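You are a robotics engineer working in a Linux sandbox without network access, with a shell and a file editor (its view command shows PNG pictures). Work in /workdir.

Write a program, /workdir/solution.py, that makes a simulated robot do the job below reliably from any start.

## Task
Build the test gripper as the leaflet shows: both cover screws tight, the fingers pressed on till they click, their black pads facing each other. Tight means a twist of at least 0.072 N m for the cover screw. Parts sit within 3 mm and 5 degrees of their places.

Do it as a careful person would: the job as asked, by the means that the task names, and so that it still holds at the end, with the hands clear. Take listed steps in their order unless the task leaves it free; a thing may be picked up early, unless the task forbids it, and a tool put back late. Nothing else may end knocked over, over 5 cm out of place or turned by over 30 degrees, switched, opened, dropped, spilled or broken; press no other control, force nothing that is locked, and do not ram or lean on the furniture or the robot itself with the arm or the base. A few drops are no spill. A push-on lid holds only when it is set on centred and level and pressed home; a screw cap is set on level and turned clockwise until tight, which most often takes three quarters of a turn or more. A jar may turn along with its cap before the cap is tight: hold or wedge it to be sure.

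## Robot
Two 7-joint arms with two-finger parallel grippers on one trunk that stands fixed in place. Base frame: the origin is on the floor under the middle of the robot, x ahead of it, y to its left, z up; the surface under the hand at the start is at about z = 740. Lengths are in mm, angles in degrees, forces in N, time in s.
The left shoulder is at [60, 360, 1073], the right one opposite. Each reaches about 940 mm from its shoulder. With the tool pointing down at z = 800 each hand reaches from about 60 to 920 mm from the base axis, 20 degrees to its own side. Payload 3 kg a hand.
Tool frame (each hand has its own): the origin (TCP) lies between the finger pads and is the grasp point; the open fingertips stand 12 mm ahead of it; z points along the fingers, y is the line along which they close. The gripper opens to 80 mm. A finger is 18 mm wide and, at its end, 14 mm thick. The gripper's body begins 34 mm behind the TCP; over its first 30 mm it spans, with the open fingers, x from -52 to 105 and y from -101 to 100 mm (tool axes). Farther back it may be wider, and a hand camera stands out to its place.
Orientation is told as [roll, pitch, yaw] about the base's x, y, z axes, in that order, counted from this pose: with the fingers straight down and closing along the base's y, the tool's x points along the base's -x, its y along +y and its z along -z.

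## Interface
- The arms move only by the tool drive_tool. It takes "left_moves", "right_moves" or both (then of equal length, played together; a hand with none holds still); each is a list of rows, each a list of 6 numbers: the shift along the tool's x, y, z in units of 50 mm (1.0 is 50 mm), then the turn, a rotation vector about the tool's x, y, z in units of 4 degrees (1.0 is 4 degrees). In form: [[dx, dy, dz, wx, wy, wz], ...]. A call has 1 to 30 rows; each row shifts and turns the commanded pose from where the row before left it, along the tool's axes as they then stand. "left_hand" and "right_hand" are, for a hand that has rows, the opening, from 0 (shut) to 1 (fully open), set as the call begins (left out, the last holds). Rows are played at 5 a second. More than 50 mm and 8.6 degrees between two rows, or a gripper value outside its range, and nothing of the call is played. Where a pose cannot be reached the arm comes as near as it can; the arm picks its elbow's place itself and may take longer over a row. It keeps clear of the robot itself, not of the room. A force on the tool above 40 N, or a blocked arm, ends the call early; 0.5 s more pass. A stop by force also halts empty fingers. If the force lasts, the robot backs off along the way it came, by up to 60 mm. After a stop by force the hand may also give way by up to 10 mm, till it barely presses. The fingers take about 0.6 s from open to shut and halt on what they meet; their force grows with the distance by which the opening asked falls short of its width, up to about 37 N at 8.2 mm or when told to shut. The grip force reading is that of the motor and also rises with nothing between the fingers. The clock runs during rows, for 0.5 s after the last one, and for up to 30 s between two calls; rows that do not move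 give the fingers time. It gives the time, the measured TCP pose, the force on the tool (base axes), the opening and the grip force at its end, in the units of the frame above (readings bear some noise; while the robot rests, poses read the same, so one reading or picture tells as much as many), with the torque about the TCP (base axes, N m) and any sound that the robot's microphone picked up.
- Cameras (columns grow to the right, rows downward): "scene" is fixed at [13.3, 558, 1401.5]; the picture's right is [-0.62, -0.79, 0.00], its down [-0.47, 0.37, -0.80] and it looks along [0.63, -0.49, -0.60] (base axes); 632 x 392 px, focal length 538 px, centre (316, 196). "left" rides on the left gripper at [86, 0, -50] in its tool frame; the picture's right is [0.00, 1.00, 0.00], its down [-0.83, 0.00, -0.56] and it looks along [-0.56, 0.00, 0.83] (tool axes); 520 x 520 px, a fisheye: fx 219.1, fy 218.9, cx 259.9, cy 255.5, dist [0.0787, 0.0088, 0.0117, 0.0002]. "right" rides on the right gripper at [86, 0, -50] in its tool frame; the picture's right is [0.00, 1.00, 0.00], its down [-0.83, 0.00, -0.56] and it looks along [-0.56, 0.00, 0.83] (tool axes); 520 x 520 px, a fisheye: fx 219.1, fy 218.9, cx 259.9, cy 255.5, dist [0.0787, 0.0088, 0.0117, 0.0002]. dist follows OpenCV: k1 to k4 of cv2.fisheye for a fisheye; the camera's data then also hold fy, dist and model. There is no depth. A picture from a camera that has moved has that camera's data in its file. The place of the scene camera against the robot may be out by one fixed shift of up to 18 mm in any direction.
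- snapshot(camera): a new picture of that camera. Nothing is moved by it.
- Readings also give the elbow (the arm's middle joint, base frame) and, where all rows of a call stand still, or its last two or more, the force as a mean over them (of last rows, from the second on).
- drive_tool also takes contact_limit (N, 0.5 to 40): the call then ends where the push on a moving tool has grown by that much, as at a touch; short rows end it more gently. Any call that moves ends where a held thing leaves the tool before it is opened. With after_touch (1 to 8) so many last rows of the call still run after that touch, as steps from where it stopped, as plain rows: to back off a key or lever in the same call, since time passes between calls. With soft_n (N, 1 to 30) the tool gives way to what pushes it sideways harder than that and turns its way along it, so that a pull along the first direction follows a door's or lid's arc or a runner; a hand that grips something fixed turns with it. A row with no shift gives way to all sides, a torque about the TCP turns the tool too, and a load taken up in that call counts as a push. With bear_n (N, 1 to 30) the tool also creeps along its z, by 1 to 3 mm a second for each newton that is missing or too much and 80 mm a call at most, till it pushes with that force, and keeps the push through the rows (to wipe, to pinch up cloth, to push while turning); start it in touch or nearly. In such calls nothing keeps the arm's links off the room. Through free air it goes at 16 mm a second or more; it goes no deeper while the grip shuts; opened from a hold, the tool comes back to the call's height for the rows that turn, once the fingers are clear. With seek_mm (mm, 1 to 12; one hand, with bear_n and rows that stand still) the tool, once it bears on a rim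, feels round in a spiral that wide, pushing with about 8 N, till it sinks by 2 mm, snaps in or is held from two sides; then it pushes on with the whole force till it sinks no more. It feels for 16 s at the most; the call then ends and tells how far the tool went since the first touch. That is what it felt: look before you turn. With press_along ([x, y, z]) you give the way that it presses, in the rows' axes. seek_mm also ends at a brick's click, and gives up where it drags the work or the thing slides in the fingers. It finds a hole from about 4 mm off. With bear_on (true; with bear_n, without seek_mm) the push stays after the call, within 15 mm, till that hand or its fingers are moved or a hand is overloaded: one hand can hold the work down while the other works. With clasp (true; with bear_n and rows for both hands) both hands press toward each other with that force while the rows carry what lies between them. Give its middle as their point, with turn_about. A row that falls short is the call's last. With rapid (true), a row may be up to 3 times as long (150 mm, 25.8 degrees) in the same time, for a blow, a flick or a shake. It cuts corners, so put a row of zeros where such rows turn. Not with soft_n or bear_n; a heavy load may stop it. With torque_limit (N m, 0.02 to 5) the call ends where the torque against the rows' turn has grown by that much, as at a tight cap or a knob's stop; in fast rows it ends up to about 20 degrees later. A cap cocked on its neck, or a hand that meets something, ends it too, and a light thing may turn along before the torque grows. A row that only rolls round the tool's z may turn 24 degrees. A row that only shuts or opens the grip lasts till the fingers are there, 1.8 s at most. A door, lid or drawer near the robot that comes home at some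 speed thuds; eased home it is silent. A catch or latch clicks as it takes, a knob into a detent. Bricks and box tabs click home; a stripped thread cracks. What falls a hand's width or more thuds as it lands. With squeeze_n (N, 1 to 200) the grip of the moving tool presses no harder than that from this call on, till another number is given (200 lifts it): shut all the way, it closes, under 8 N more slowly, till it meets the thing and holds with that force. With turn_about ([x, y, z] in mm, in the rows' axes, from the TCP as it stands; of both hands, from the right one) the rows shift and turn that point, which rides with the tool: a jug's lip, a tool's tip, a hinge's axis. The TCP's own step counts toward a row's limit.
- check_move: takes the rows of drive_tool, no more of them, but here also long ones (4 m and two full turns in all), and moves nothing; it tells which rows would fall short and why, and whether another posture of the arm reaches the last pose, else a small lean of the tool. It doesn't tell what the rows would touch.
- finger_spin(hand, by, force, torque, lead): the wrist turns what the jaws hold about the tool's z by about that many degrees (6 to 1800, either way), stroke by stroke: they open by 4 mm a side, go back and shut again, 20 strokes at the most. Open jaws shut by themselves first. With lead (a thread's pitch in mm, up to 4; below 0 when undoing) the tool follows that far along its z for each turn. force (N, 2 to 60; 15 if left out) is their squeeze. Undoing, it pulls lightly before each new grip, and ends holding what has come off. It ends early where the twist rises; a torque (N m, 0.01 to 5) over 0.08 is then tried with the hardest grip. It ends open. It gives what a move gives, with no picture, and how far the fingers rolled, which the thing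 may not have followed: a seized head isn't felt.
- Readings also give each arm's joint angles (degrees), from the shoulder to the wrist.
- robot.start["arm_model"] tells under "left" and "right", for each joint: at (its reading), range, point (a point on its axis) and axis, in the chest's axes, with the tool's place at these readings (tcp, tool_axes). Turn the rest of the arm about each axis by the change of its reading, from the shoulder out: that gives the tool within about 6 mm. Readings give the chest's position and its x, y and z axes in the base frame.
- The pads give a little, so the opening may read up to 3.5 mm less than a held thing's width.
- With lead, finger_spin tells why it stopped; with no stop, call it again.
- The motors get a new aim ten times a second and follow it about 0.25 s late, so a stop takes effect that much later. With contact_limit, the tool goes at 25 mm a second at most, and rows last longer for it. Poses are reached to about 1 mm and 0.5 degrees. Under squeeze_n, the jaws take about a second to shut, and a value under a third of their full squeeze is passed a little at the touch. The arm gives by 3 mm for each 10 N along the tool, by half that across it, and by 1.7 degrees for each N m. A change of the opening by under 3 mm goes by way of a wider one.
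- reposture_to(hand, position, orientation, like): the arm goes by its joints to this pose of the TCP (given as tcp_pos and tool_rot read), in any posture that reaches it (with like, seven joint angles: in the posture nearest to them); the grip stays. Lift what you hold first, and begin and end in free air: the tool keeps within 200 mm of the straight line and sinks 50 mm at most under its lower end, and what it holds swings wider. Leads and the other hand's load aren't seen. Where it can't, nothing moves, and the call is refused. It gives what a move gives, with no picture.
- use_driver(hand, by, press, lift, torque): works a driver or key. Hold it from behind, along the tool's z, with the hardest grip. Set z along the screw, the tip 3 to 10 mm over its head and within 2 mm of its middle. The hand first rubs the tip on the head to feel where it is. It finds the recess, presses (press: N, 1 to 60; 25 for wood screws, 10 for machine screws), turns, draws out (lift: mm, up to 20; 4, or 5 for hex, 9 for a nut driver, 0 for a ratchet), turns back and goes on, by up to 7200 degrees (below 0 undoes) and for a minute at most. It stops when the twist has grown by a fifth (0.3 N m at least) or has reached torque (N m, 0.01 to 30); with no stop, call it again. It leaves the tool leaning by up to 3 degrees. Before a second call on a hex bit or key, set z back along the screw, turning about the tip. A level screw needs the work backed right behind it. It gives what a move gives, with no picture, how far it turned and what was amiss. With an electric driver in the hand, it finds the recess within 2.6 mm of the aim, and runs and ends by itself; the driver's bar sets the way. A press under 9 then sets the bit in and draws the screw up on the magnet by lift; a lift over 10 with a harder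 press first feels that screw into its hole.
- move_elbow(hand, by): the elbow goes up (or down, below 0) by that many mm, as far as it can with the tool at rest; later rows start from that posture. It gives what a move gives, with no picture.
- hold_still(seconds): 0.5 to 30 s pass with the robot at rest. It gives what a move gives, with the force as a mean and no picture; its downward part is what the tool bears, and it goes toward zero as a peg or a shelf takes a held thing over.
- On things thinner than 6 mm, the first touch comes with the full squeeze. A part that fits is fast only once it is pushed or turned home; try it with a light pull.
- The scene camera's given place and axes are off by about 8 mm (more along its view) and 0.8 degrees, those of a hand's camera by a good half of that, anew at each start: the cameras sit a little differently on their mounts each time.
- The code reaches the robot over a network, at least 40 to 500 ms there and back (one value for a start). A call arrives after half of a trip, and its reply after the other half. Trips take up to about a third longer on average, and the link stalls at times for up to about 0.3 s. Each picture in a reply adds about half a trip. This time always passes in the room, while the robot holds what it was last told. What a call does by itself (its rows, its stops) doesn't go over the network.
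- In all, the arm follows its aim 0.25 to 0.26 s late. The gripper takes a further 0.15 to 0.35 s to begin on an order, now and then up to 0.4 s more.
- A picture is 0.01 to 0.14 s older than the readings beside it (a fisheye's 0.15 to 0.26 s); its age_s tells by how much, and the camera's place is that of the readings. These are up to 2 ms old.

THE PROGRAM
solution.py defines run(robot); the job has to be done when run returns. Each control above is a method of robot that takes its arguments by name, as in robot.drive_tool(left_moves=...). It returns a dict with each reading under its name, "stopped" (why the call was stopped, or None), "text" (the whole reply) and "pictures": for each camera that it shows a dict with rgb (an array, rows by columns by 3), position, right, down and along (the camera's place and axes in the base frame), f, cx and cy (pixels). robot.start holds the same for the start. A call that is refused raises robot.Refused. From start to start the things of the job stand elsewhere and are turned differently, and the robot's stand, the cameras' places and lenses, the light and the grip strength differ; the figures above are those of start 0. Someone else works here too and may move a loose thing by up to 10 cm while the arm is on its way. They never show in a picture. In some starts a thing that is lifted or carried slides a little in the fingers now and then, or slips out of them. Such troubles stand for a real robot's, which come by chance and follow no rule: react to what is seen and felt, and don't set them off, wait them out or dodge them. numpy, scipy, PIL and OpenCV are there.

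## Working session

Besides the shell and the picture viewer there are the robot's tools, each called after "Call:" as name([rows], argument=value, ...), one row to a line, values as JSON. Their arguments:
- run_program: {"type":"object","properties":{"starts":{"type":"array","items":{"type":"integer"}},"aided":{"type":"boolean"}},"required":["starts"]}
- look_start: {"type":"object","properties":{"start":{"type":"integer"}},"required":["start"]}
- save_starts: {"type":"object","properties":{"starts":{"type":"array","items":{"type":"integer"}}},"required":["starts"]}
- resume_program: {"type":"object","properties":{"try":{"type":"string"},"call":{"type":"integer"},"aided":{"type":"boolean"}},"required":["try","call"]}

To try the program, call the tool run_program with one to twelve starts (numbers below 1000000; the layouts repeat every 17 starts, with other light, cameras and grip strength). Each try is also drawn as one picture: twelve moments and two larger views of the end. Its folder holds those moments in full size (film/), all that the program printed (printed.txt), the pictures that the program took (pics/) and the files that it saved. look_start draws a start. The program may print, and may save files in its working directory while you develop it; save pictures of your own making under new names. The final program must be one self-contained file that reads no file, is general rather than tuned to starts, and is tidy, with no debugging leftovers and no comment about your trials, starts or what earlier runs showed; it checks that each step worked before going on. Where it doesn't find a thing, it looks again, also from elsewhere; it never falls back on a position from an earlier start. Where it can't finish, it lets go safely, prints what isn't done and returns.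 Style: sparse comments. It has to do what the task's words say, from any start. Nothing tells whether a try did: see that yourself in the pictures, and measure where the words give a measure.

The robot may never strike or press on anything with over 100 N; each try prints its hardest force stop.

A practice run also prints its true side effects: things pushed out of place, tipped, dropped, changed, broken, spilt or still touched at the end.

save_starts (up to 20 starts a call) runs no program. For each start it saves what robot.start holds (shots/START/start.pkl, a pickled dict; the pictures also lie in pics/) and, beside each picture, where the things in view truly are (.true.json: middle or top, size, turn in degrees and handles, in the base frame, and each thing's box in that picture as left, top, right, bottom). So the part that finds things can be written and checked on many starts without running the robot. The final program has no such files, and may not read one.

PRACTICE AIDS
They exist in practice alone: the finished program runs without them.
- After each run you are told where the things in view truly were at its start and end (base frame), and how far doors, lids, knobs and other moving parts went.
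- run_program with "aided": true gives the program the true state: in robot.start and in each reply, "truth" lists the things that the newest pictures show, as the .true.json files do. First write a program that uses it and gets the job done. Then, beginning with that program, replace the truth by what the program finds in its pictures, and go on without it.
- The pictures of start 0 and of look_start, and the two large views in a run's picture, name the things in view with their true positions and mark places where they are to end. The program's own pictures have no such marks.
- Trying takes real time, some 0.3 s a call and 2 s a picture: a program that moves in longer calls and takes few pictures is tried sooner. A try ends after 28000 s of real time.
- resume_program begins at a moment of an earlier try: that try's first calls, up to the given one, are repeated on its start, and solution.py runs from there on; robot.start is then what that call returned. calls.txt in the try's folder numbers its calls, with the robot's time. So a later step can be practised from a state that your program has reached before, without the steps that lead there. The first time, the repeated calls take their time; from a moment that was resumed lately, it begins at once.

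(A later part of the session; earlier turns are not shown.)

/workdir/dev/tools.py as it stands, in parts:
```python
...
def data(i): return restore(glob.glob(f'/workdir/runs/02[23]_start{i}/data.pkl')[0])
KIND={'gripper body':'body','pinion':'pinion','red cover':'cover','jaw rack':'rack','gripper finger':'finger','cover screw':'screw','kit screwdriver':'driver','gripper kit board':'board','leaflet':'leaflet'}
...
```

```bash
cd /workdir && cat src/d_arm.py src/f_crew.py
```

```text
# ---------------------------------------------------------------- the arms

def tool_axes(yaw, lean=Z):
    """Tool axes for a heading, leaning so that the wrist lies along lean from the fingers."""
    return swing(Z, lean) @ turn(Z, yaw) @ DOWN


def yaw_and_lean(R):
    lean = -R[:, 2]
    return heading(-(swing(lean, Z) @ R)[:, 0]), lean


def rotations(axis, angles):
    K = np.cross(np.eye(3), axis)
    return np.eye(3) + np.sin(angles)[:, None, None] * K + (1 - np.cos(angles))[:, None, None] * (K @ K)


class Kinematics:
    def __init__(self, model, chest):
        self.at, self.limits = np.radians(model['at']), np.radians(model['range'])
        self.points, self.axes = carry(chest, model['point']), unit(np.array(model['axis']) @ chest[:3, :3].T)
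        self.tool = chest @ pose(model['tcp'], np.array(model['tool_axes']).T)
        self.shoulder = self.points[0]
        self.side = np.sign(self.axes[6, 2])

    def forward(self, q):
        R, p = np.tile(np.eye(3), (len(q), 1, 1)), np.zeros((len(q), 3))
        points, axes = [], []
        for i in range(7):
            points.append(R @ self.points[i] + p)
            axes.append(R @ self.axes[i])
            R = R @ rotations(self.axes[i], q[:, i] - self.at[i])
            p = points[-1] - R @ self.points[i]
        return R @ self.tool[:3, 3] + p, R @ self.tool[:3, :3], np.stack(points, 1), np.stack(axes, 1)

    def wrist(self, T):
        """The tool's yaw, counted the way round that the last joint can get there."""
        bearing = heading(T[:3, 3] - self.shoulder)
        middle = bearing + self.side * np.degrees(self.limits[6].mean())
        return middle + (yaw_and_lean(T[:3, :3])[0] - middle + 180) % 360 - 180

    def solve(self, poses):
        """Elbow-up joint angles for the poses, and the degrees that they leave to the nearest limit."""
        poses = np.asarray(poses)
        bearing = np.radians([heading(T[:3, 3] - self.shoulder) for T in poses])
        q = np.tile(np.radians([0, 30, 0, 100, 0, 50, 0.0]), (len(poses), 1))
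        q[:, 0] = -self.side * bearing
        q[:, 6] = self.side * (np.radians([self.wrist(T) for T in poses]) - bearing)
        for k in range(24):
            p, R, points, axes = self.forward(q)
            error = np.c_[(poses[:, :3, 3] - p) / 300, rotvec(poses[:, :3, :3] @ R.transpose(0, 2, 1))]
            J = np.concatenate([np.cross(axes, p[:, None] - points) / 300, axes], 2)
            solver = J @ np.linalg.inv(J.transpose(0, 2, 1) @ J + 2e-3 * np.eye(6))
            pull = -0.4 * q * np.eye(7)[2] * (k < 16)
            step = pull + (solver @ (error - (pull[:, None] @ J)[:, 0])[..., None])[..., 0]
            step /= np.maximum(1, np.abs(step).max(1, keepdims=True) / 0.35)
            q = np.clip(q + step, *self.limits.T)
        spare = np.degrees(np.minimum(q - self.limits[:, 0], self.limits[:, 1] - q))
        spare[:, 3] = np.minimum(spare[:, 3], np.degrees(q[:, 3]) - 27)
        return q, np.where(np.linalg.norm(error, axis=1) < 0.01, spare.min(1), -99), points


def line(A, B, step, degrees):
    distance, arc = apart(A, B)
    n = max(1, int(np.ceil(max(distance / step, arc / degrees))))
    way = rotvec(A[:3, :3].T @ B[:3, :3])
    return [pose(A[:3, 3] + (B[:3, 3] - A[:3, 3]) * s, A[:3, :3] @ Rotation.from_rotvec(way * s).as_matrix())
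            for s in np.arange(1, n + 1) / n]


def rows_through(poses):
    steps = [inverse(A) @ B for A, B in zip(poses, poses[1:])]
    return [np.r_[D[:3, 3] / 50, np.degrees(rotvec(D[:3, :3])) / 4].tolist() for D in steps]


class Arm:
    def __init__(self, rig, name):
        self.rig, self.name = rig, name
        start = rig.state
        self.model = Kinematics(start['arm_model'][name], pose(start['chest position'], np.array(start['chest axes']).T))
        self.aim = self.pose
        self.held = None

    def read(self, key):
        return np.array(self.rig.state[f'{self.name}_{key}'], float)

    @property
    def pose(self):
        return pose(self.read('tcp_pos'), Rotation.from_euler('xyz', self.read('tool_rot'), degrees=True).as_matrix() @ DOWN)

    @property
    def gap(self):
        return float(self.read('finger_gap'))

    @property
    def force(self):
        return self.read('wrist_force')

    def play(self, path, gap=None, **options):
        """Drives through the poses; tells whether it got to the last one."""
        if gap is not None:
            options[f'{self.name}_hand'] = float(np.clip(gap / 80, 0, 1))
        for first in range(0, len(path), 30):
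            part = path[first:first + 30]
            reply = self.rig.call('drive_tool', **{f'{self.name}_moves': rows_through([self.aim] + part)}, **options)
            cut = bool(reply['stopped']) or 'out of reach' in reply['text']
            self.aim = self.pose if cut or 'bear_n' in options or 'soft_n' in options else part[-1]
            if cut:
                return False
        return True

    def move(self, T, step=30.0, degrees=8.0, rest=0, **options):
        return self.play(line(self.aim, T, step, degrees) + [T] * rest, **options)

    def shift(self, d, **options):
        return self.move(shifted(self.aim, d), **options)

    def wait(self, rows=1, **options):
        return self.play([self.aim] * rows, **options)

    def settle(self, T, within=0.3, tries=5):
        """Brings the measured pose onto T, as the joints stick a little."""
        for attempt in range(tries):
            now = self.pose
            off = np.linalg.norm((now[:3, 3] - T[:3, 3]) * (1, 1, 0.5))
            if off < within * (1 + attempt / 4) and apart(now, T)[1] < 0.3:
                break
            self.aim = now if attempt or apart(now, self.aim)[0] < 0.8 else pose((now + self.aim)[:3, 3] / 2, self.aim[:3, :3])
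            self.move(T, step=3.0, degrees=1.0)

    def sweep(self, A, B, step=45.0):
        """Poses from A to B that turn the wrist the way round that it can go."""
        yaws = [self.model.wrist(T) for T in (A, B)]
        leans = [-T[:3, 2] for T in (A, B)]
        arc = np.hypot(yaws[1] - yaws[0], angle(*leans))
        n = max(1, int(np.ceil(max(apart(A, B)[0] / step, arc / 7.5))))
        return [pose(A[:3, 3] * (1 - s) + B[:3, 3] * s,
                     tool_axes(yaws[0] * (1 - s) + yaws[1] * s, unit(leans[0] * (1 - s) + leans[1] * s)))
                for s in np.arange(1, n + 1) / n]


class Rig:
    """The robot with its last readings and its cameras."""

    def __init__(self, robot):
        self.robot, self.state = robot, robot.start
        self.arms = {name: Arm(self, name) for name in HANDS}
        self.cameras = {}
        for name, picture in robot.start['pictures'].items():
            axes = Rotation.from_matrix(np.stack([picture[k] for k in ('right', 'down', 'along')], 1)).as_matrix()
            carrier = self.arms[name].pose if name in HANDS else np.eye(4)
            self.cameras[name] = Camera(name, inverse(carrier) @ pose(picture['position'], axes))

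    def call(self, control, **arguments):
        self.state = getattr(self.robot, control)(**arguments)
        return self.state

    def view(self, name, picture):
        return View(picture, self.cameras[name], {n: a.pose for n, a in self.arms.items()},
                    {n: a.gap for n, a in self.arms.items()})

    def look(self, name):
        self.call('hold_still', seconds=0.5)
        return self.view(name, self.robot.snapshot(camera=name)['pictures'][name])

    def watching(self, name, target, distance, yaw, elevation):
        """The tool pose from which its camera looks at the target, so many degrees below level."""
        mount = self.cameras[name].mount
        R = turn(Z, yaw) @ turn(Y, elevation - 90 + angle(mount[:3, 2], Z)) @ DOWN
        return pose(target - R @ (distance * mount[:3, 2] + mount[:3, 3]), R)


# ---------------------------------------------------------------- getting about and looking

class Crew(Rig):
    """The two arms at the bench: one works while the other stands aside."""

    def __init__(self, robot):
        super().__init__(robot)
        self.bench = Bench([self.view(name, picture) for name, picture in robot.start['pictures'].items()])

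    def pieces(self, arm, gap=80.0):
        return hand_parts(arm.name, gap, PALM) + ([arm.held] if arm.held else [])

    def route(self, arm, B):
        """A way to B that crosses the bench above everything on it."""
        bench, pieces = self.bench, self.pieces(arm)
        corners = np.vstack([carry(p.T, p.shape.corners) for p in pieces])
        floor = max([bench.level + 66] + [carry(p.T, p.shape.corners)[:, 2].max() for p in bench.parts]) + 14
        for extra in (0, 40, 80, 130, 190):
            A1, B1 = (shifted(T, Z * max(0, floor + extra - carry(T, corners)[:, 2].min())) for T in (arm.aim, B))
            across = [shifted(T, Z * max(0, floor - carry(T, corners)[:, 2].min())) for T in arm.sweep(A1, B1)]
            allowed = min(15, bench.off_leaflet(A1, pieces) - 1, bench.off_leaflet(B1, pieces) - 1)
            if all(bench.off_leaflet(T, pieces) > allowed for T in across):
                stops = [arm.aim, A1] + across[:-1] + [B1, B1, B] if A1[2, 3] - arm.aim[2, 3] < 1 else \
                    [arm.aim, A1, A1] + across[:-1] + [B1, B1, B]
                return [T for P, Q in zip(stops, stops[1:]) for T in line(P, Q, 48.0, 8.4)]
        raise Trouble('there is no free way past the leaflet')

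    def travel(self, arm, T, **options):
        if not arm.play(self.route(arm, T), **options):
            raise Trouble(f'the {arm.name} arm did not get there: {self.state["stopped"] or "out of reach"}')

    def park(self, arm):
        home = pose((400, 450 * np.sign(arm.model.shoulder[1]), self.bench.level + 290), DOWN)
        if apart(arm.aim, home)[0] > 20:
            self.travel(arm, home)

    def take_turn(self, name):
        for other in self.arms.values():
            if other.name != name:
                self.park(other)
        return self.arms[name]

    def free(self, arm, poses, margin=15.0):
        """Those of the poses, in their order, at which the open hand can stand."""
        bench, pieces = self.bench, self.pieces(arm)
        for T, spare in zip(poses, arm.model.solve(poses)[1]):
            if spare > 6 and min(bench.off_leaflet(T, pieces), bench.off_ground(T, pieces),
                                 bench.off_parts(T, pieces, bench.parts)) > margin:
                yield T

    def watch(self, arm, thing, count=2, distance=175.0):
        """Pictures of the thing from several sides."""
        target, mount = carry(thing.T, thing.shape.middle), self.cameras[arm.name].mount
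        poses = [self.watching(arm.name, target, distance + back, yaw, elevation)
                 for yaw in range(-180, 180, 30) for elevation, back in ((56, 0), (42, 30), (70, 0), (56, 70), (30, 100))]
        eyes = np.array([(T @ mount)[:3, 3] for T in poses])
        merit = np.array([2 * self.bench.in_sight(eye, thing) - angle(T[:3, 2], -Z) / 150
                          - np.linalg.norm(eye - target) / 250 for T, eye in zip(poses, eyes)])
        views, fresh = [], np.full(len(poses), 1.0)
        for _ in range(count):
            turning = np.array([abs(arm.model.wrist(T) - arm.model.wrist(arm.aim)) for T in poses])
            order = np.argsort(turning / 500 - merit - fresh)
            T = next(self.free(arm, [poses[k] for k in order]), None)
            if T is None:
                raise Trouble(f'the {arm.name} camera cannot get near the {thing.kind}')
            self.travel(arm, T, gap=80)
            views.append(self.look(arm.name))
            fresh = np.minimum(fresh, [angle(eye - target, views[-1].pose[:3, 3] - target) / 45 for eye in eyes])
        return views

    def survey(self, yaw=0.0, height=200.0):
        """Pictures of the whole board and the table round it."""
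        views = []
        for name in sorted(HANDS, key=lambda n: self.arms[n].aim[0, 3]):
            arm = self.take_turn(name)
            side = -np.sign(arm.model.shoulder[1])
            for along, across in ((270, -100), (90, -100), (90, 110), (270, 110)):
                spot = carry(self.bench.board.T, (side * along, across, 0))
                toward = unit((arm.model.shoulder - spot) * (1, 1, 0))
                poses = [self.watching(name, spot + toward * back, height / np.sin(np.radians(elevation)), side * yaw, elevation)
                         for back in range(0, 200, 30) for elevation in (64, 56)]
                for T in itertools.islice(self.free(arm, poses, 30), 1):
                    self.travel(arm, T, gap=80)
                    views.append(self.look(name))
        return views
```

```bash
cd /workdir && cat src/e_bench.py
```

```text
# ---------------------------------------------------------------- what stands on the table

CLEAR, FAINT = 0.55, 0.3
SPANS, RESTING, LOOSE = (6, 5, 4, 3, 2), (6, 6, 0.5, 0.3, 0.3, 10), (6, 6, 3, 6, 6, 10)


def hand_parts(name, gap, palm=BROW):
    jaws = [Thing('jaw', JAW, pose((0, s * gap / 2, 0), turn(Z, 90 - 90 * s)), name) for s in (1, -1)]
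    return jaws + [Thing('palm', palm, pose(), name)]


def fit_large(views, kind, shape, places, yaws):
    """The best fit of a large flat-standing thing near any of the places."""
    offsets = grid(60, 60, 12).reshape(-1, 3)
    trials = [(pose(p, turn(Z, yaw)), offsets) for p in places for yaw in yaws]
    things = [Thing(kind, shape, T) for _, T in hunt(views, shape, trials, 5, 100)[:4]]
    for thing in things:
        refine(views, [thing], [10, 7, 5, 3], (30, 30, 3, 0.02, 0.02, 6))
    return max(things, key=lambda thing: match(views, thing))


def differ(kind, A, B):
    """Whether two poses of a part look different."""
    if np.linalg.norm(carry(A, kind.shape.middle) - carry(B, kind.shape.middle)) > 5:
        return True
    return min(apart(A @ pose(R=turn(Z, 360 * k / kind.spins)), B)[1] for k in range(kind.spins)) > 25


class Bench:
    """The board, the leaflet and the parts found so far."""

    def __init__(self, views):
        from_hands = [v for v in views if v.camera.name in HANDS]
        for view in from_hands:
            aim_by_jaws(view)
        places = grid(130, 130, 130).reshape(-1, 3) + (600, -60, 750)
        self.board = fit_large(from_hands, 'board', BOARD, places, range(-108, -71, 3))
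        places = carry(self.board.T, grid(130, 0, 130).reshape(-1, 3) + (0, 265, -BOARD_THICK))
        self.leaflet = fit_large(views, 'leaflet', LEAFLET, places, heading(self.board.T[:3, 0]) + np.arange(-16, 17, 4))
        self.parts, self.log = [], {}

    @property
    def level(self):
        return self.board.T[2, 3]

    def ground(self, P, margin=0.0):
        """The height of the table, the board or its fittings under the points."""
        Q = carry(inverse(self.board.T), P)[..., :2]
        height = np.full(Q.shape[:-1], -BOARD_THICK)
        for solid in BOARD_BOXES:
            height[((Q > solid[0, :2] - margin) & (Q < solid[-1, :2] + margin)).all(-1)] = solid[-1, 2]
        return height + self.level

    def off_leaflet(self, T, pieces):
        back = inverse(self.leaflet.T) @ T
        return min(LEAFLET_STAND.distance(carry(back @ p.T, p.shape.skin)).min() for p in pieces)

    def off_ground(self, T, pieces):
        points = [carry(T @ p.T, p.shape.skin) for p in pieces]
        return min((P[:, 2] - self.ground(P, 2.0)).min() for P in points)

    def off_parts(self, T, pieces, parts, enough=40.0):
        """The least distance from the pieces, which ride with a tool at T, to the parts."""
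        least = enough
        for piece, part in itertools.product(pieces, parts):
            there = inverse(T @ piece.T) @ part.T
            if piece.shape.distance(carry(there, part.shape.middle)) < part.shape.radius + least:
                least = min(least, piece.shape.distance(carry(there, part.shape.skin)).min())
        return least

    def in_sight(self, eye, thing):
        """The share of the thing that no other part hides."""
        P = carry(thing.T, thinned(thing.shape.skin, 40))
        hidden = np.zeros(len(P), bool)
        for other in self.parts:
            if other is not thing:
                back = inverse(other.T)
                hidden |= other.shape.hides(carry(back, P), carry(back, eye))
        return 1 - hidden.mean()

    def blockers(self, view, skip=None):
        own = hand_parts(view.camera.name, view.gaps[view.camera.name]) if view.camera.name in HANDS else []
        return own + [p for p in self.parts if p is not skip]

    def tune(self, views):
        """Fits the board, the known parts and the cameras to the pictures, and takes each camera's grey."""
        cameras = list({v.camera.name: v.camera for v in views}.values())
        things = [self.board] + [p for p in self.parts if p.shape.radius > 60]
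        slack = [(10, 10, 3, 0.01, 0.01, 2)] + [(3, 3, 2, 2, 2, 3)] * (len(things) - 1)
        refine(views, things, [6, 4, 3, 2], slack, self.parts, cameras)
        refine(views, [self.leaflet], [6, 4, 3], (10, 10, 3, 0.01, 0.01, 3))
        P = carry(self.board.T, grid(290, 140, 20).reshape(-1, 3))
        for camera in cameras:
            seen = [(v, v.project(P)) for v in views if v.camera is camera]
            camera.grey = np.median(np.vstack([sample(v.rgb, uv[v.inside(uv)]) for v, uv in seen]), 0) + 6.0

    def seeds(self, views, kind, known):
        """Spots that look like the kind from all sides and that nothing known accounts for, likeliest first."""
        step, size = 4.0, np.clip(kind.shape.radius / 3.5, 6, 25)
        cells = carry(self.board.T, grid(440, 280, step))
        P = cells.reshape(-1, 3)
        P[:, 2] = self.ground(P) + min(kind.shape.radius / 2.5, 25) + 5
        total, weight = np.zeros(len(P)), np.zeros(len(P))
        for view in views:
            eye, uv = view.pose[:3, 3], view.project(P)
            near = np.flatnonzero(view.inside(uv, 6) & (np.linalg.norm(P - eye, axis=1) < 480))
            beyond, shown = P[near] + 60 * unit(P[near] - eye), np.ones(len(near), bool)
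            for other in self.blockers(view) + known:
                back = inverse(other.place(view))
                shown &= ~other.shape.hides(carry(back, beyond), carry(back, eye), 1.0 if other.hand else 4.0)
            near = near[shown]
            like = view.likeness(uv[near], kind.colour)
            if kind.colour == 'steel':
                like = like * sample(view.corners(), uv[near])
            closeness = (250 / np.linalg.norm(P[near] - eye, axis=1)) ** 2
            total[near] += closeness * np.sqrt(like)
            weight[near] += closeness
        agreed = ((total / (weight + 0.4)) ** 2).reshape(cells.shape[:2])
        heat = ndimage.gaussian_filter(agreed, size / step) - ndimage.gaussian_filter(agreed, 3 * size / step)
        self.heat = heat
        peaks = np.flatnonzero((heat == ndimage.maximum_filter(heat, int(4 * size / step) + 2)) & (heat > 0.01))
        return P[peaks[np.argsort(-heat.flat[peaks])]]

    def tilts(self, kind, spot, reach):
        """Level, and near a step in the ground also tipped down that step."""
        around = ring(kind.shape.radius * 0.8 + reach / 2, 0)
        downhill = -(around * self.ground(spot + around)[:, None]).sum(0)
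        drops = (0.5, 1.1) if np.linalg.norm(downhill) > 1 else ()
        slopes = [np.degrees(np.arctan(drop * BOARD_THICK / kind.shape.radius)) for drop in drops]
        return [np.eye(3)] + [turn(unit(np.cross(Z, downhill)), slope) for slope in slopes]

    def trials(self, kind, spot, reach, rests, tilt):
        """The ways in which a part of the kind could rest near the spot."""
        shape = kind.shape
        offsets = grid(reach, reach, np.clip(min(shape.radius, 2 * reach) / 10, 1.2, 4)).reshape(-1, 3)
        even = np.ptp(self.ground(spot + grid(reach + shape.radius, reach + shape.radius, 8))) == 0
        for rest in rests:
            for yaw in np.arange(0, 360 / kind.spins if abs(rest[2]) == 1 else 360, np.clip(400 / shape.radius, 4, 15)):
                R = tilt @ turn(Z, yaw) @ swing(unit(np.array(rest)), -Z)
                T = pose(spot - R @ kind.mark, R)
                feet = carry(T, shape.skin)
                feet = thinned(feet[feet[:, 2] < feet[:, 2].min() + BOARD_THICK], 60)
                lift = self.ground(feet + offsets[:1 if even else None, None], -1.2) - feet[:, 2]
                yield T, offsets + lift.max(1)[:, None] * Z

    def rate(self, views, thing, others):
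        """How well the part's edges and its colour agree with the pictures."""
        P = carry(thing.T, thing.shape.middle + 0.8 * (thinned(thing.shape.skin, 80) - thing.shape.middle))
        tint = np.mean([v.likeness(v.project(P), KINDS[thing.kind].colour).mean() for v in views])
        return match(views, thing, others) * min(1.0, 0.4 + 1.5 * tint)

    def locate(self, views, name, spot, reach, skip=None):
        """The part that best explains what the pictures show near the spot, and how well it does."""
        kind = KINDS[name]
        parts = [p for p in self.parts if p is not skip]
        others = parts + hand_parts(views[0].camera.name, 80)
        best = (0.0, None)
        for unusual, rests in enumerate((kind.rests[:1], kind.rests[1:])):
            for tipped, tilt in enumerate(self.tilts(kind, spot, reach)):
                tried = []
                for _, T in hunt(views, kind.shape, self.trials(kind, spot, reach, rests, tilt), 2):
                    if len(tried) < 3 and all(differ(kind, T, other) for other in tried):
                        tried.append(T)
                        thing = Thing(name, kind.shape, T)
                        refine(views, [thing], SPANS, LOOSE if tipped else RESTING, others)
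                        rating = self.rate(views, thing, others) - 0.02 * unusual - 0.04 * bool(tipped)
                        if rating > best[0] and self.off_parts(np.eye(4), [thing], parts) > -2:
                            best = (rating, thing)
            if best[0] > CLEAR:
                break
        return best

    def discover(self, views, thorough=False):
        """Adds the missing parts that the pictures show."""
        known = [self.leaflet] + [Thing('board', shape, self.board.T) for shape in (FITTED, LABEL) if not thorough]
        for name, kind in KINDS.items():
            missing = kind.count - sum(p.kind == name for p in self.parts)
            found = []
            for spot in self.seeds(views, kind, known)[:4 * missing] if missing else ():
                clear = [thing for rating, thing in found if rating > CLEAR - 0.1]
                if len(clear) < missing and all(np.linalg.norm(carry(t.T, kind.mark) - spot) > kind.reach for t in clear):
                    found.append(self.locate(self.best_views(views, spot), name, spot, kind.reach))
            self.log[name] = [(round(float(r), 2), carry(t.T, t.shape.middle).round()) for r, t in found if t]
            for rating, thing in sorted(found, key=lambda item: -item[0]):
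                if missing and rating > FAINT and self.off_parts(np.eye(4), [thing], self.parts) > -2:
                    self.parts.append(thing)
                    missing -= 1
            if name == 'screwdriver':
                self.tune(views)

    def best_views(self, views, spot):
        def handicap(view):
            eye = view.pose[:3, 3]
            P = spot + ring(8, 4, n=6)
            hidden = ~view.inside(view.project(P), 12)
            for other in self.blockers(view):
                back = inverse(other.place(view))
                hidden |= other.shape.hides(carry(back, P), carry(back, eye))
            return np.linalg.norm(eye - spot) + 400 * hidden.mean()
        return sorted(views, key=handicap)[:3]
```

```bash
cd /workdir && cat dev/lib.py dev/tools.py dev/mock.py dev/ex.py dev/t_find.py dev/t_close.py; cat solution.py; ls runs; ls
```

```text
import sys,os,glob,pickle,json,time
sys.path.insert(0,'/workdir/dev')
import numpy as np
np.set_printoptions(suppress=True,precision=2,linewidth=200)
def load():
    import types
    m=types.ModuleType('sol'); sys.modules['sol']=m
    for f in sorted(glob.glob('/workdir/src/*.py')):
        exec(compile(open(f).read(),f,'exec'),m.__dict__)
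    return m
from lib import *
sol=load(); globals().update({k:v for k,v in sol.__dict__.items() if not k.startswith("__")})
def overlay(pairs,name,n=4,size=380,others=(),dots=True,pad=8):
    ims=[]
    for v,t in pairs:
        sh,uv,nn=outline(v,t,others); c=v.project(carry(t.place(v),t.shape.middle)); h=(np.abs(uv-c).max() if len(uv) else 60)+pad; s=size/2/h
        m=cv2.warpAffine(v.rgb,np.array([[s,0,size/2-s*c[0]],[0,s,size/2-s*c[1]]]),(size,size),flags=cv2.INTER_CUBIC)
        m=(255*(m/255.)**0.7).astype(np.uint8)
        if dots:
            for p in (uv-c)*s+size/2: cv2.circle(m,(int(p[0]*16),int(p[1]*16)),12,(0,255,255),-1,cv2.LINE_AA,4)
        ims.append(m[::-1,::-1])
    tile(ims,name,n)
def tile(ims,name,n):
    ims=list(ims); n=min(n,len(ims))
    while len(ims)%n: ims.append(ims[0]*0)
    cv2.imwrite(name,np.vstack([np.hstack(ims[k:k+n]) for k in range(0,len(ims),n)])[:,:,::-1])
def ortho(v,T,w,h,res,grid=10):
    u=(np.arange(int(w/res))-(w/res-1)/2)*res; y=(np.arange(int(h/res))-(h/res-1)/2)*res
    P=T[:3,3]+u[None,:,None]*T[:3,0]-y[:,None,None]*T[:3,1]
    uv=v.project(P).astype(np.float32); m=cv2.remap(v.rgb,uv,None,cv2.INTER_CUBIC); m=(255*(m/255.)**0.7).astype(np.uint8)
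    H,W=m.shape[:2]
    if grid:
        for k in range(-40,41):
            for j in range(-40,41): cv2.circle(m,(int(W/2+k*grid/res),int(H/2+j*grid/res)),1,(255,0,0) if k*j else (0,0,255),-1)
    return m
def ps(T): return '%s yaw %.1f tilt %.1f'%(T[:3,3].round(2),heading(T[:3,0]),min(angle(T[:3,2],Z),angle(T[:3,2],-Z)))
def pack(v): return dict(pic=dict(rgb=v.rgb,f=v.focal[0],fy=v.focal[1],cx=v.centre[0],cy=v.centre[1],dist=v.fisheye,model='fisheye' if v.fisheye is not None else None),cam=(v.camera.name,v.camera.mount,v.camera.error.copy()),tools=v.tools,gaps=v.gaps)
def unpack(ds,cams=None):
    cams={} if cams is None else cams; out=[]
    for d in ds:
        n,m,e=d['cam']; c=cams.setdefault(n,Camera(n,m)); c.error=e; out.append(View(d['pic'],c,d['tools'],d['gaps']))
    return out
def odd(state): return [l for l in state['text'].split('\n') if not any(l.startswith(p) for p in ('left_','right_','chest','clock','truth','left joints','right joints'))]
def from_truth(t):
    c=np.array(t['centre']);R=turn(Z,t['yaw'])
    k,S,o={'gripper body':('body',BODY,[0,0,20.3]),'pinion':('pinion',PINION,[0,0,-5.5]),'red cover':('cover',COVER,[0,0,-3]),'jaw rack':('rack',RACK,[-19.5,0,-17]),'gripper finger':('finger',FINGER,[-1.25,0,-33]),'cover screw':('screw',SCREW,[0,0,-9])}.get(t['name'],(None,)*3)
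    return k and Thing(k,S,pose(c+R@o,R))
class Counted:
    def __init__(s,robot,n=0): s.r=robot; s.n=n; s.start=robot.start; s.Refused=robot.Refused
    def __getattr__(s,k):
        f=getattr(s.r,k)
        def g(**a):
            s.n+=1; return f(**a)
        return g
class _P(pickle.Pickler):
    def persistent_id(s,o):
        if isinstance(o,Counted): return 'robot'
        if isinstance(o,Shape):
            for k,v in sol.__dict__.items():
                if v is o: return k
    def reducer_override(s,o):
        if isinstance(o,View): o.slopes=None; o.maps={}
        return NotImplemented
def keep(name,obj,n=None):
    with open(name+'.pkl','wb') as f: _P(f).dump(obj)
    if n is not None: print('CHECKPOINT',name,'call',n)
def restore(path,robot=None):
    class U(pickle.Unpickler):
        def persistent_load(s,k): return robot if k=='robot' else getattr(sol,k)
    return U(open(path,'rb')).load()
def edge_report(pairs,span=2.5,least=20,others=lambda v:()):
    S=pairs[0][1].shape; acc={}
    for v,tt in pairs:
        sh=outline(v,tt,others(v))[0]; o=constraints(v,tt,others(v),span)
        if o is None: continue
        P,m,w=o; T=inverse(v.pose)@tt.place(v); C=carry(T,P); r=(C*m).sum(1); mo=m@T[:3,:3]
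        for i,k in enumerate(sh):
            tg=S.tangents[k]; tg=tg*np.sign(tg[np.abs(tg).argmax()]); foot=S.points[k]-tg*(S.points[k]@tg)
            acc.setdefault((tuple(tg.round(2)+0.),tuple(foot.round(1)+0.)),[]).append(np.r_[mo[i],r[i],w[i]])
    for key in sorted(acc):
        a=np.array(acc[key])
        if len(a)<least: continue
        w=a[:,4].copy();d=np.zeros(3)
        for _ in range(8):
            ww=w/(1+((a[:,:3]@d+a[:,3])/.3)**2); d=-np.linalg.solve(a[:,:3].T@(a[:,:3]*ww[:,None])+np.eye(3)*.5,a[:,:3].T@(a[:,3]*ww))
        print('  dir',np.array(key[0]),'at',np.array(key[1]),'d',d,'n',len(a),'w %.2f'%(ww.mean()))
def start_views(i):
    st=pickle.load(open(f'/workdir/shots/{i}/start.pkl','rb'))
    class Rb: start=st
    rig=Rig(Rb); return rig,{c:rig.view(c,p) for c,p in st['pictures'].items()}
def start_truth(i):
    th={}
    for f in glob.glob(f'/workdir/shots/{i}/pics/*.true.json'):
        for t in json.load(open(f))['things']: th[(t['name'],tuple(t['centre']))]=t
    return list(th.values())
def data(i): return restore(glob.glob(f'/workdir/runs/02[23]_start{i}/data.pkl')[0])
KIND={'gripper body':'body','pinion':'pinion','red cover':'cover','jaw rack':'rack','gripper finger':'finger','cover screw':'screw','kit screwdriver':'driver','gripper kit board':'board','leaflet':'leaflet'}
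Camera.grey=np.full(3,130.)
def tuned(i):
    d=data(i); b,errs,greys=restore(f'/tmp/bench{i}.pkl')
    for v,e,g in zip(d['start'],errs,greys): v.camera.error=e; v.camera.grey=g
    return d,b
from tools import *
class Mock:
    class Refused(Exception): pass
    def __init__(s,i):
        s.start=pickle.load(open(f'/workdir/shots/{i}/start.pkl','rb')); s.state=dict(s.start); s.truth=start_truth(i); s.calls=0
        s.T={h:pose(s.start[h+'_tcp_pos'],DOWN) for h in HANDS}
    def reply(s,dt):
        s.calls+=1; s.state=dict(s.state,clock=s.state['clock']+dt,stopped=None,text='',truth=s.truth)
        for h,T in s.T.items():
            s.state[h+'_tcp_pos']=T[:3,3].tolist(); s.state[h+'_tool_rot']=Rotation.from_matrix(T[:3,:3]@DOWN).as_euler('xyz',degrees=True).tolist()
        return s.state
    def drive_tool(s,**k):
        for h in HANDS:
            rows=k.get(h+'_moves')
            if rows:
                n=len(rows); assert n<=30
                for r in np.array(rows):
                    assert np.linalg.norm(r[:3])<=1.0001 and (np.linalg.norm(r[3:])*4<=8.6 or np.abs(r[:5]).max()<1e-6),r
                    s.T[h]=nudged(s.T[h],np.r_[r[:3]*50,np.radians(r[3:]*4)])
                if h+'_hand' in k: s.state[h+'_finger_gap']=80*k[h+'_hand']
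        return s.reply(.2*n+.7)
    def hold_still(s,seconds): return s.reply(seconds+.2)
    def snapshot(s,camera): return s.reply(.3)
from tools import *
def go(a,T,**k):
    ok=a.play(a.sweep(a.aim,T)+[T],**k)
    if not ok: print('fail',odd(a.rig.state))
def over(a,T,z=900,**k):
    p=a.aim
    if p[2,3]<z-1: a.move(pose([*p[:2,3],z],p[:3,:3]))
    go(a,pose([*T[:2,3],max(z,T[2,3])],T[:3,:3]),**k)
    if T[2,3]<z: a.move(T,rest=1)
def jaws(name,gap):
    return [Thing('jaw',JAW,pose([0,s*gap/2,0],turn(Z,0 if s>0 else 180)),name) for s in (1,-1)]+[Thing('palm',BROW,pose(),name)]
def say(a,tag): print(tag,a.pose[:3,3].round(1),'F',a.force,'T',a.read('torque'),'gap',a.gap,a.read('finger_force'),odd(a.rig.state))
def truth(rig,kind): return [(t['centre'],t['yaw'],t['tilt']) for t in rig.state.get('truth',[]) if kind in t['name']]
def measure(a,t,yaws,el=56,d=135,flat=True,V=None):
    rig=a.rig; vs=[]
    for y in yaws:
        T=rig.watching(a.name,carry(t.T,t.shape.middle),d,y,el)
        (go if vs else over)(a,T); vs.append(rig.look(a.name))
    refine(vs,[t],[6,4,3,2,2],[5,5,.3,.2,.2,5] if flat else [5]*6,others=jaws(a.name,a.gap)[:2])
    print('measured',t.kind,ps(t.T),'match %.2f'%match(vs,t)); 
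    if V is not None: V+=[(v,Thing(t.kind,t.shape,t.T)) for v in vs]
    return vs
def grab(a,t,G,gap,squeeze=200,z=880):
    over(a,shifted(G,[0,0,15]),z,gap=gap); a.move(G,step=5); a.settle(G)
    a.wait(1,gap=0,squeeze_n=squeeze); a.wait(2); say(a,'grabbed')
    h=Thing(t.kind,t.shape,inverse(a.pose)@t.T,a.name); a.shift([0,0,20],step=5); a.shift([0,0,30],rest=2); say(a,'lifted')
    return h
def inhand(a,h,V,slack=(3,.7,1,1,3,1)):
    v=a.rig.look(a.name); b=h.T.copy(); J=jaws(a.name,a.gap)[:2]
    refine([v],[h],[4,3,2,2],slack,others=J)
    print('inhand moved',carry(h.T,h.shape.middle)-carry(b,h.shape.middle),np.degrees(rotvec(h.T[:3,:3]@b[:3,:3].T)),'match %.2f'%match([v],h,J))
    V.append((v,Thing(h.kind,h.shape,h.T,h.hand)))
from tools import *
def compare(p,truth):
    c=carry(p.T,p.shape.middle)+(p.T[:3,2]*2.7 if p.kind=='body' else 0); k='driver' if p.kind=='screwdriver' else p.kind
    t=min((t for t in truth if KIND[t['name']]==k),key=lambda t:np.linalg.norm(c-t['centre']))
    sp=KINDS[p.kind].spins; dy=(heading(p.T[:3,0])-t['yaw']+180/sp)%(360/sp)-180/sp if sp<9 else 0
    if k=='driver': dy=(heading(-p.T[:3,2])-t['yaw']+180)%360-180
    tilt=angle(p.T[:3,2],Z); return c-t['centre'],dy,tilt,t['tilt']
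if __name__=='__main__':
  for i in map(int,sys.argv[1:]):
    d=data(i); t0=time.time(); b=Bench(d['start']); vs=d['survey']; b.tune(vs); t1=time.time(); b.discover(vs)
    bt=[t for t in d['truth'] if 'board' in t['name']][0]
    print('== %d'%i,'board',(b.board.T[:3,3]-bt['centre']-[0,0,1]).round(1),'n',len(b.parts),'t %.1f %.1f'%(t1-t0,time.time()-t1),' '.join(k[:3]+str([r for r,_ in l]).replace(' ','') for k,l in b.log.items()))
    for p in b.parts:
        e,dy,tilt,tt=compare(p,d['truth'])
        if np.linalg.norm(e)>3.5 or (abs(dy)>6 and tt<45) or (abs(tilt-tt)>6 and p.kind!='screwdriver'): print('    ',p.kind,carry(p.T,p.shape.middle).round(),'err',e.round(1),'dyaw %.0f tilt %.0f true %s'%(dy,tilt,tt))
    keep(f'/tmp/bench{i}',(b,[v.camera.error for v in d['start']],[v.camera.grey for v in d['start']]))
from t_find import *
kinds=sys.argv[1].split(','); O=[]; R={}
for i in map(int,sys.argv[2:]):
    d,b=tuned(i)
    for k,t,vs in d['close']:
        k='screwdriver' if k=='driver' else k
        if k not in kinds and kinds!=['all']: continue
        c=np.array(t['centre']); old=min((p for p in b.parts if p.kind==k),key=lambda p:np.linalg.norm(carry(p.T,p.shape.middle)-c))
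        spot=carry(old.T,KINDS[k].mark) if np.linalg.norm(carry(old.T,old.shape.middle)-c)<12 else c
        r,p=b.locate(vs,k,spot+[2,-2,0],10,old); 
        if p is None: print(i,k,'none'); continue
        e,dy,tilt,tt=compare(p,d['truth']); R.setdefault(k,[]).append(np.r_[r,e,dy if tt<45 else 0,tilt if tt==0 else 0])
        bad=np.linalg.norm(e*(1,1,k!='screwdriver'))>1.8 or (abs(dy)>3 and tt<45) or (abs(tilt-tt)>3 and k!='screwdriver') or r<.45
        if bad: print(i,k,c,'r %.2f'%r,'err',e.round(1),'dyaw %.0f tilt %.0f true %s'%(dy,tilt,tt))
        if bad or tt>45 and k!='screwdriver': O+=[(v,p) for v in vs]
for k,r in R.items(): r=np.array(r); print(k,'rating',np.percentile(r[:,0],[0,20,50]),'mean',r[:,1:].mean(0),'sd',r[:,1:].std(0))
if O: overlay(O[:32],'/tmp/c_%s.png'%kinds[0],8,240,pad=14)
import sys; sys.path.insert(0,'/workdir/dev')
from tools import *
def run(robot):
    t0=time.time(); crew=Crew(robot); seen={}
    look=crew.look
    class Rb:
        start=robot.start; Refused=robot.Refused
        def __getattr__(s,k): return getattr(robot,k)
        def snapshot(s,camera):
            r=robot.snapshot(camera=camera)
            for t in r.get('truth',[]): seen[(t['name'],tuple(np.round(np.array(t['centre'])/12)))]=t
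            return r
    crew.robot=Rb()
    out=dict(start=[crew.view(n,p) for n,p in robot.start['pictures'].items()])
    out['survey']=crew.survey(); print('survey',crew.state['clock'],time.time()-t0,list(crew.state['pictures']))
    truth=[]
    for t in seen.values():
        if not any(t['name']==u['name'] and np.linalg.norm(np.subtract(t['centre'],u['centre']))<8 for u in truth): truth.append(t)
    out['truth']=truth; things=[]
    for t in truth:
        th=from_truth(t)
        if t['name']=='kit screwdriver': th=Thing('driver',DRIVER,pose(t['centre'],turn(Z,t['yaw'])@turn(Y,-90))@pose([0,0,-102]))
        if th:
            if t['tilt']>45: th.T=pose(t['centre'],turn(Z,t['yaw'])@turn(Y,90))@pose(-th.shape.middle)
            things.append((th,t))
    crew.bench.parts=[th for th,t in things]; out['close']=[]
    ys=lambda th:carry(th.T,th.shape.middle)[1]
    for th,t in sorted(things,key=lambda p:ys(p[0]),reverse=crew.arms['left'].aim[0,3]>crew.arms['right'].aim[0,3]):
        try:
            arm=crew.take_turn('left' if ys(th)>-20 else 'right')
            out['close'].append((th.kind,t,crew.watch(arm,th,2,175 if th.shape.radius<60 else 210)))
        except Trouble as e: print('trouble',th.kind,t['centre'],e,odd(crew.state))
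    print('done',crew.state['clock'],time.time()-t0,len(things))
    keep('data',out)
002_start0
003_start0
004_start0
005_start0
006_start3
007_start3
008_start3
009_start3
010_start3
011_start3
012_start3
013_start3
014_start3
015_start3
016_start3
017_start3
018_start3
019_start3
020_start3
021_start0
021_start1
021_start2
021_start4
022_start0
022_start1
022_start2
022_start3
022_start4
022_start5
022_start6
022_start7
022_start8
023_start10
023_start11
023_start12
023_start13
023_start14
023_start15
023_start16
023_start9
dev
pics
runs
shots
solution.py
src
start0
```

View /workdir/start0/pics/000_scene.png

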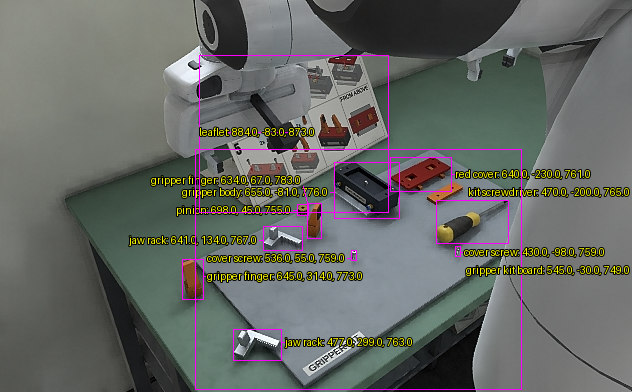

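```bash
cd /workdir && ls runs/008_start3 runs/012_start3 runs/016_start3 runs/020_start3; for r in 008 012; do echo "== $r"; cat runs/${r}_start3/*.py 2>/dev/null | head -80; done; ls pics | head -50
```

```text
runs/008_start3:
calls.txt
film
film.png
o.png
pics
pin.pkl
pin_done.pkl
printed.txt
rack0.pkl
rack0_done.pkl
rack1.pkl
rack1_done.pkl
solution.py

runs/012_start3:
calls.txt
film
film.png
o.png
pics
printed.txt
s11.pkl
s14.pkl
s17.pkl
s2.pkl
s20.pkl
s23.pkl
s26.pkl
s29.pkl
s32.pkl
s35.pkl
s38.pkl
s41.pkl
s44.pkl
s5.pkl
s8.pkl
solution.py
tight32.pkl

runs/016_start3:
calls.txt
driven0.pkl
film
film.png
o.png
over.pkl
pics
printed.txt
solution.py

runs/020_start3:
calls.txt
film
film.png
o.png
pics
printed.txt
solution.py
== 008
import sys; sys.path.insert(0,'/workdir/dev')
from ex import *
def run(robot):
    robot=Counted(robot,86)
    print(list(robot.start))
    rig,T=restore('/workdir/runs/007_start3/pin_done.pkl',robot); L,R=rig.arms['left'],rig.arms['right']; O=[]
    get=lambda k:[t for t in T if t.kind==k]
    body=get('body')[0]; body.T=pose([560.2,0.1,796],turn(Z,-90.2))
    p=get('pinion')[0]; p.T=pose([480,-2,750]); R.wait(1,gap=80); measure(R,p,[0,90],V=O)
    h=grab(R,p,pose(p.T[:3,3]+[0,0,14],tool_axes(90)),36); inhand(R,h,O,(3,.7,.3,.5,.5,.5))
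    c=carry(h.T,[0,0,0]); Rt=tool_axes(0); G=pose(carry(body.T,[0,0,3])-Rt@c,Rt)
    over(R,shifted(G,[0,0,8]),830); R.move(G,step=4); R.settle(G); say(R,'over axle'); print(G[:3,3]); inhand(R,h,O,(3,.7,.3,.5,.5,.5))
    keep('pin',(rig,T,h),robot.n)
    R.shift([0,0,-17],step=1.5,contact_limit=6); say(R,'down'); print('pinion at',carry(inverse(body.T)@R.pose,c))
    R.wait(1,gap=32); R.shift([0,0,50]); O.append((rig.look('right'),body)); print(truth(rig,'pinion'),truth(rig,'body'))
    keep('pin_done',(rig,T),robot.n)
    R.wait(1,gap=80)
    for i,r in enumerate(sorted(get('rack'),key=lambda t:t.T[1,3])):
        if i==0: yaws=[72,160]; gy=72+180-90+180
        else: yaws=[103,30]; gy=103
        if i==0: gy=72
        measure(R,r,yaws,V=O,d=150)
        G=r.T@pose([0,0,30],tool_axes(0)); 
        h=grab(R,r,G,30); inhand(R,h,O)
        goal=body.T@pose(R=turn(Z,180 if i==0 else 0))@pose([-35,0,3]); G=goal@inverse(h.T)
        if i==1: 
            over(R,pose(G[:3,3]+[0,0,20],R.aim[:3,:3]),860)
        over(R,shifted(G,[0,0,8]),860); R.move(G,step=4); R.settle(G); say(R,'over pocket'); inhand(R,h,O)
        keep('rack%d'%i,(rig,T,h),robot.n)
        R.shift([0,0,-17],step=1.5,contact_limit=6); say(R,'down'); print('rack at',ps(inverse(body.T)@R.pose@h.T))
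        R.wait(1,gap=26); R.shift([0,0,50]); R.wait(1,gap=80); O.append((rig.look('right'),body)); print(truth(rig,'pinion'),truth(rig,'rack'))
        keep('rack%d_done'%i,(rig,T),robot.n)
    overlay(O,'o.png',5,300)
== 012
import sys; sys.path.insert(0,'/workdir/dev')
from ex import *
def run(robot):
    robot=Counted(robot,303)
    rig,T,h=restore('/workdir/runs/009_start3/screw_in.pkl',robot); L,R=rig.arms['left'],rig.arms['right']; O=[]
    body=[t for t in T if t.kind=='body'][0]; cover=Thing('cover',COVER,body.T.copy())
    def tr():
        v=rig.look('right'); J=jaws('right',R.gap)[:2]
        refine([v],[cover],[4,3,2,2],[3,3,.05,.05,.05,3],others=J)
        s=Thing('screw',SCREW,cover.T@pose([57,0,-5])); refine([v],[s],[8,6,4,3,2],[.05,.05,4,.05,.05,.05],others=J+[cover])
        O.append((v,cover)); print('   cover',ps(cover.T),'screw at',carry(cover.T,[57,0,0])[:2],'z',s.T[2,3].round(2),'truth',[(t['centre'],t['yaw']) for t in rig.state['truth'] if 'screw' in t['name'] and t['centre'][2]>790],truth(rig,'body'),truth(rig,'rack'))
    def at(a): return pose(carry(cover.T,[57,0,19]),tool_axes(heading(cover.T[:3,0])+180))@pose(R=turn(Z,a))
    def roll(a,n): return [R.aim@pose(R=turn(Z,a*i/n)) for i in range(n+1)]
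    R.wait(1,gap=14); R.move(at(0),step=2); R.move(at(-30)); tr(); R.settle(at(-30))
    for k in range(45):
        ok=R.play(roll(60,3),gap=0,squeeze_n=8 if 6<=k<18 else 200,torque_limit=0.12); print(k,robot.n,rig.state['clock'],end=' '); say(R,'turned')
        if not ok or abs(R.read('torque')[2])>0.06:
            keep('tight%d'%k,(rig,T,cover),robot.n); tz=[]
            for i in range(4): rig.call('hold_still',seconds=.5); tz.append(R.read('torque')[2])
            print(tz); tr()
            if abs(np.mean(tz))>0.05: break
        if ok: R.play(roll(-60,3),gap=14)
        else: R.wait(1,gap=14); R.move(at(-30))
        if k%3==2: tr(); R.settle(at(-30),tries=2); keep('s%d'%k,(rig,T,cover),robot.n)
    overlay(O,'o.png',5,300,pad=10)
d.png
d2.png
```

```bash
cd /workdir && python3 - <<'E'
import sys; sys.path.insert(0,'dev')
from tools import *
for i in range(17):
    d=data(i); 
    print(i, ' | '.join('%s %s y%d t%d'%(KIND[t['name']][:4],tuple(int(round(x)) for x in t['centre']),t['yaw'],t['tilt']) for t in sorted(d['truth'],key=lambda t:t['name']) if KIND[t['name']] not in ('leaflet',)).replace(', ',','))
E
```

```text
0 scre (430,-98,759) y1 t0 | scre (536,55,759) y-106 t0 | body (655,-81,776) y-180 t0 | fing (634,67,783) y-148 t0 | fing (645,314,773) y-7 t0 | boar (545,-30,749) y-90 t0 | rack (477,299,763) y-156 t13 | rack (641,134,767) y-160 t0 | driv (470,-200,765) y-90 t0 | pini (698,45,755) y-175 t0 | cove (640,-230,761) y-90 t0
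1 scre (722,-229,743) y60 t80 | scre (688,-87,759) y125 t0 | body (595,-126,776) y-89 t0 | fing (612,54,783) y160 t0 | fing (723,2,773) y-80 t0 | boar (550,-127,749) y-89 t0 | rack (461,164,767) y31 t0 | rack (442,-138,767) y21 t0 | driv (479,-299,765) y-89 t0 | pini (522,-39,755) y32 t0 | cove (649,-325,761) y-89 t0
2 scre (534,-287,759) y48 t0 | scre (663,-97,759) y15 t0 | body (560,-131,776) y121 t0 | fing (633,-1,783) y137 t0 | fing (754,70,751) y-92 t93 | boar (550,-155,749) y-89 t0 | rack (606,127,767) y-29 t0 | rack (723,-158,762) y112 t18 | driv (478,-326,765) y-89 t0 | pini (500,165,749) y3 t90 | cove (648,-353,761) y-89 t0
3 scre (384,-16,759) y46 t0 | scre (413,-87,759) y-17 t0 | body (581,-82,776) y-179 t0 | fing (380,81,783) y12 t0 | fing (438,194,783) y-129 t0 | boar (531,-104,749) y-90 t0 | rack (674,124,767) y103 t0 | rack (743,-36,757) y72 t0 | driv (457,-274,765) y-90 t0 | pini (417,-7,755) y103 t0 | cove (627,-304,761) y-90 t0
4 scre (794,-206,759) y95 t0 | scre (830,-86,759) y-71 t0 | body (756,-113,776) y-90 t0 | fing (863,45,783) y0 t0 | fing (559,38,783) y-37 t0 | boar (711,-113,749) y-90 t0 | rack (650,-115,767) y-42 t0 | rack (765,2,767) y105 t0 | driv (637,-284,765) y-90 t0 | pini (686,-21,755) y-105 t0 | cove (808,-312,761) y-90 t0
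5 scre (740,-95,759) y150 t0 | scre (746,-142,749) y23 t0 | body (644,-150,776) y-22 t0 | fing (457,18,783) y-127 t0 | fing (578,256,773) y137 t0 | boar (582,-103,749) y-91 t0 | rack (530,-25,767) y30 t0 | rack (684,182,767) y-33 t0 | driv (505,-272,765) y-91 t0 | pini (527,116,755) y-10 t0 | cove (675,-304,761) y-91 t0
6 scre (720,-142,759) y-65 t0 | scre (783,-58,759) y-137 t0 | body (692,-37,776) y-88 t0 | fing (578,-55,783) y129 t0 | fing (793,201,783) y64 t0 | boar (647,-38,749) y-88 t0 | rack (579,96,767) y-112 t0 | rack (842,-94,759) y59 t15 | driv (579,-211,765) y-88 t0 | pini (495,58,755) y-28 t0 | cove (750,-234,761) y-88 t0
7 scre (371,-139,759) y-132 t0 | scre (606,-119,759) y145 t0 | body (471,-71,776) y6 t0 | fing (582,210,783) y-12 t0 | fing (672,150,773) y172 t0 | boar (495,-80,749) y-90 t0 | rack (392,44,767) y116 t0 | rack (499,257,757) y-22 t0 | driv (420,-250,765) y-90 t0 | pini (608,41,755) y25 t0 | cove (590,-280,761) y-90 t0
8 scre (731,-175,749) y-35 t0 | scre (668,-84,759) y89 t0 | body (534,-10,776) y-90 t0 | fing (369,121,773) y28 t0 | fing (395,64,783) y37 t0 | boar (545,-80,749) y-90 t0 | rack (696,186,767) y-45 t0 | rack (543,117,767) y160 t0 | driv (470,-250,765) y-90 t0 | pini (443,-85,755) y-120 t0 | cove (640,-280,761) y-90 t0
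9 scre (665,-248,749) y80 t0 | scre (364,-83,759) y148 t0 | body (630,-73,776) y65 t0 | fing (511,300,773) y132 t0 | fing (577,309,751) y60 t93 | boar (486,-49,749) y-89 t0 | rack (396,-7,767) y-135 t0 | rack (584,78,767) y138 t0 | driv (413,-220,765) y-89 t0 | pini (388,117,755) y132 t0 | cove (583,-248,761) y-89 t0
10 scre (704,-48,759) y-18 t0 | scre (674,96,759) y93 t0 | body (797,-43,776) y124 t0 | fing (519,164,783) y125 t0 | fing (753,265,783) y19 t0 | boar (645,-30,749) y-90 t0 | rack (690,240,767) y12 t0 | rack (606,59,767) y141 t0 | driv (570,-200,765) y-90 t0 | pini (836,66,745) y-159 t0 | cove (740,-230,761) y-90 t0
11 scre (590,11,759) y-36 t0 | scre (757,-112,759) y176 t0 | body (507,86,776) y-103 t0 | fing (766,30,783) y179 t0 | fing (606,234,783) y73 t0 | boar (609,-65,749) y-91 t0 | rack (715,262,764) y65 t12 | rack (769,-41,767) y-40 t0 | driv (532,-234,765) y-91 t0 | pini (578,-97,755) y-65 t0 | cove (701,-266,761) y-91 t0
12 scre (667,-148,759) y-42 t0 | scre (563,-266,759) y-65 t0 | body (460,-13,776) y-168 t0 | fing (736,187,783) y9 t0 | fing (591,254,783) y-9 t0 | boar (583,-47,749) y-91 t0 | rack (652,288,762) y-96 t12 | rack (448,211,767) y-60 t0 | driv (505,-215,765) y-91 t0 | pini (461,123,755) y-35 t0 | cove (674,-249,761) y-91 t0
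13 scre (556,27,759) y10 t0 | scre (505,-81,759) y21 t0 | body (675,-1,772) y104 t8 | fing (596,333,751) y-12 t93 | fing (374,92,783) y32 t0 | boar (490,-23,749) y-89 t0 | rack (365,-13,767) y-87 t0 | rack (523,95,767) y-86 t0 | driv (418,-195,765) y-89 t0 | pini (655,255,750) y90 t35 | cove (588,-222,761) y-89 t0
14 scre (723,-5,759) y-33 t0 | scre (764,-48,749) y-104 t0 | body (754,-136,774) y158 t5 | fing (526,54,783) y115 t0 | fing (541,159,783) y167 t0 | boar (597,-76,749) y-91 t0 | rack (656,161,767) y-17 t0 | rack (468,20,767) y81 t0 | driv (521,-245,765) y-91 t0 | pini (509,244,750) y-146 t36 | cove (691,-277,761) y-91 t0
15 scre (626,-56,759) y-108 t0 | scre (784,-149,759) y-139 t0 | body (791,-5,776) y-135 t0 | fing (628,-11,783) y64 t0 | fing (645,207,783) y-136 t0 | boar (684,-39,749) y-88 t0 | rack (734,125,767) y5 t0 | rack (584,87,767) y85 t0 | driv (614,-211,765) y-88 t0 | pini (676,-206,755) y168 t0 | cove (785,-236,761) y-88 t0
16 scre (445,60,759) y160 t0 | scre (483,-15,759) y34 t0 | body (752,-71,774) y-103 t5 | fing (508,125,783) y-57 t0 | fing (715,45,783) y-146 t0 | boar (595,-30,749) y-90 t0 | rack (548,58,767) y-44 t0 | rack (594,-152,767) y-39 t0 | driv (520,-200,765) y-90 t0 | pini (778,135,745) y-129 t0 | cove (690,-230,761) y-90 t0
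```

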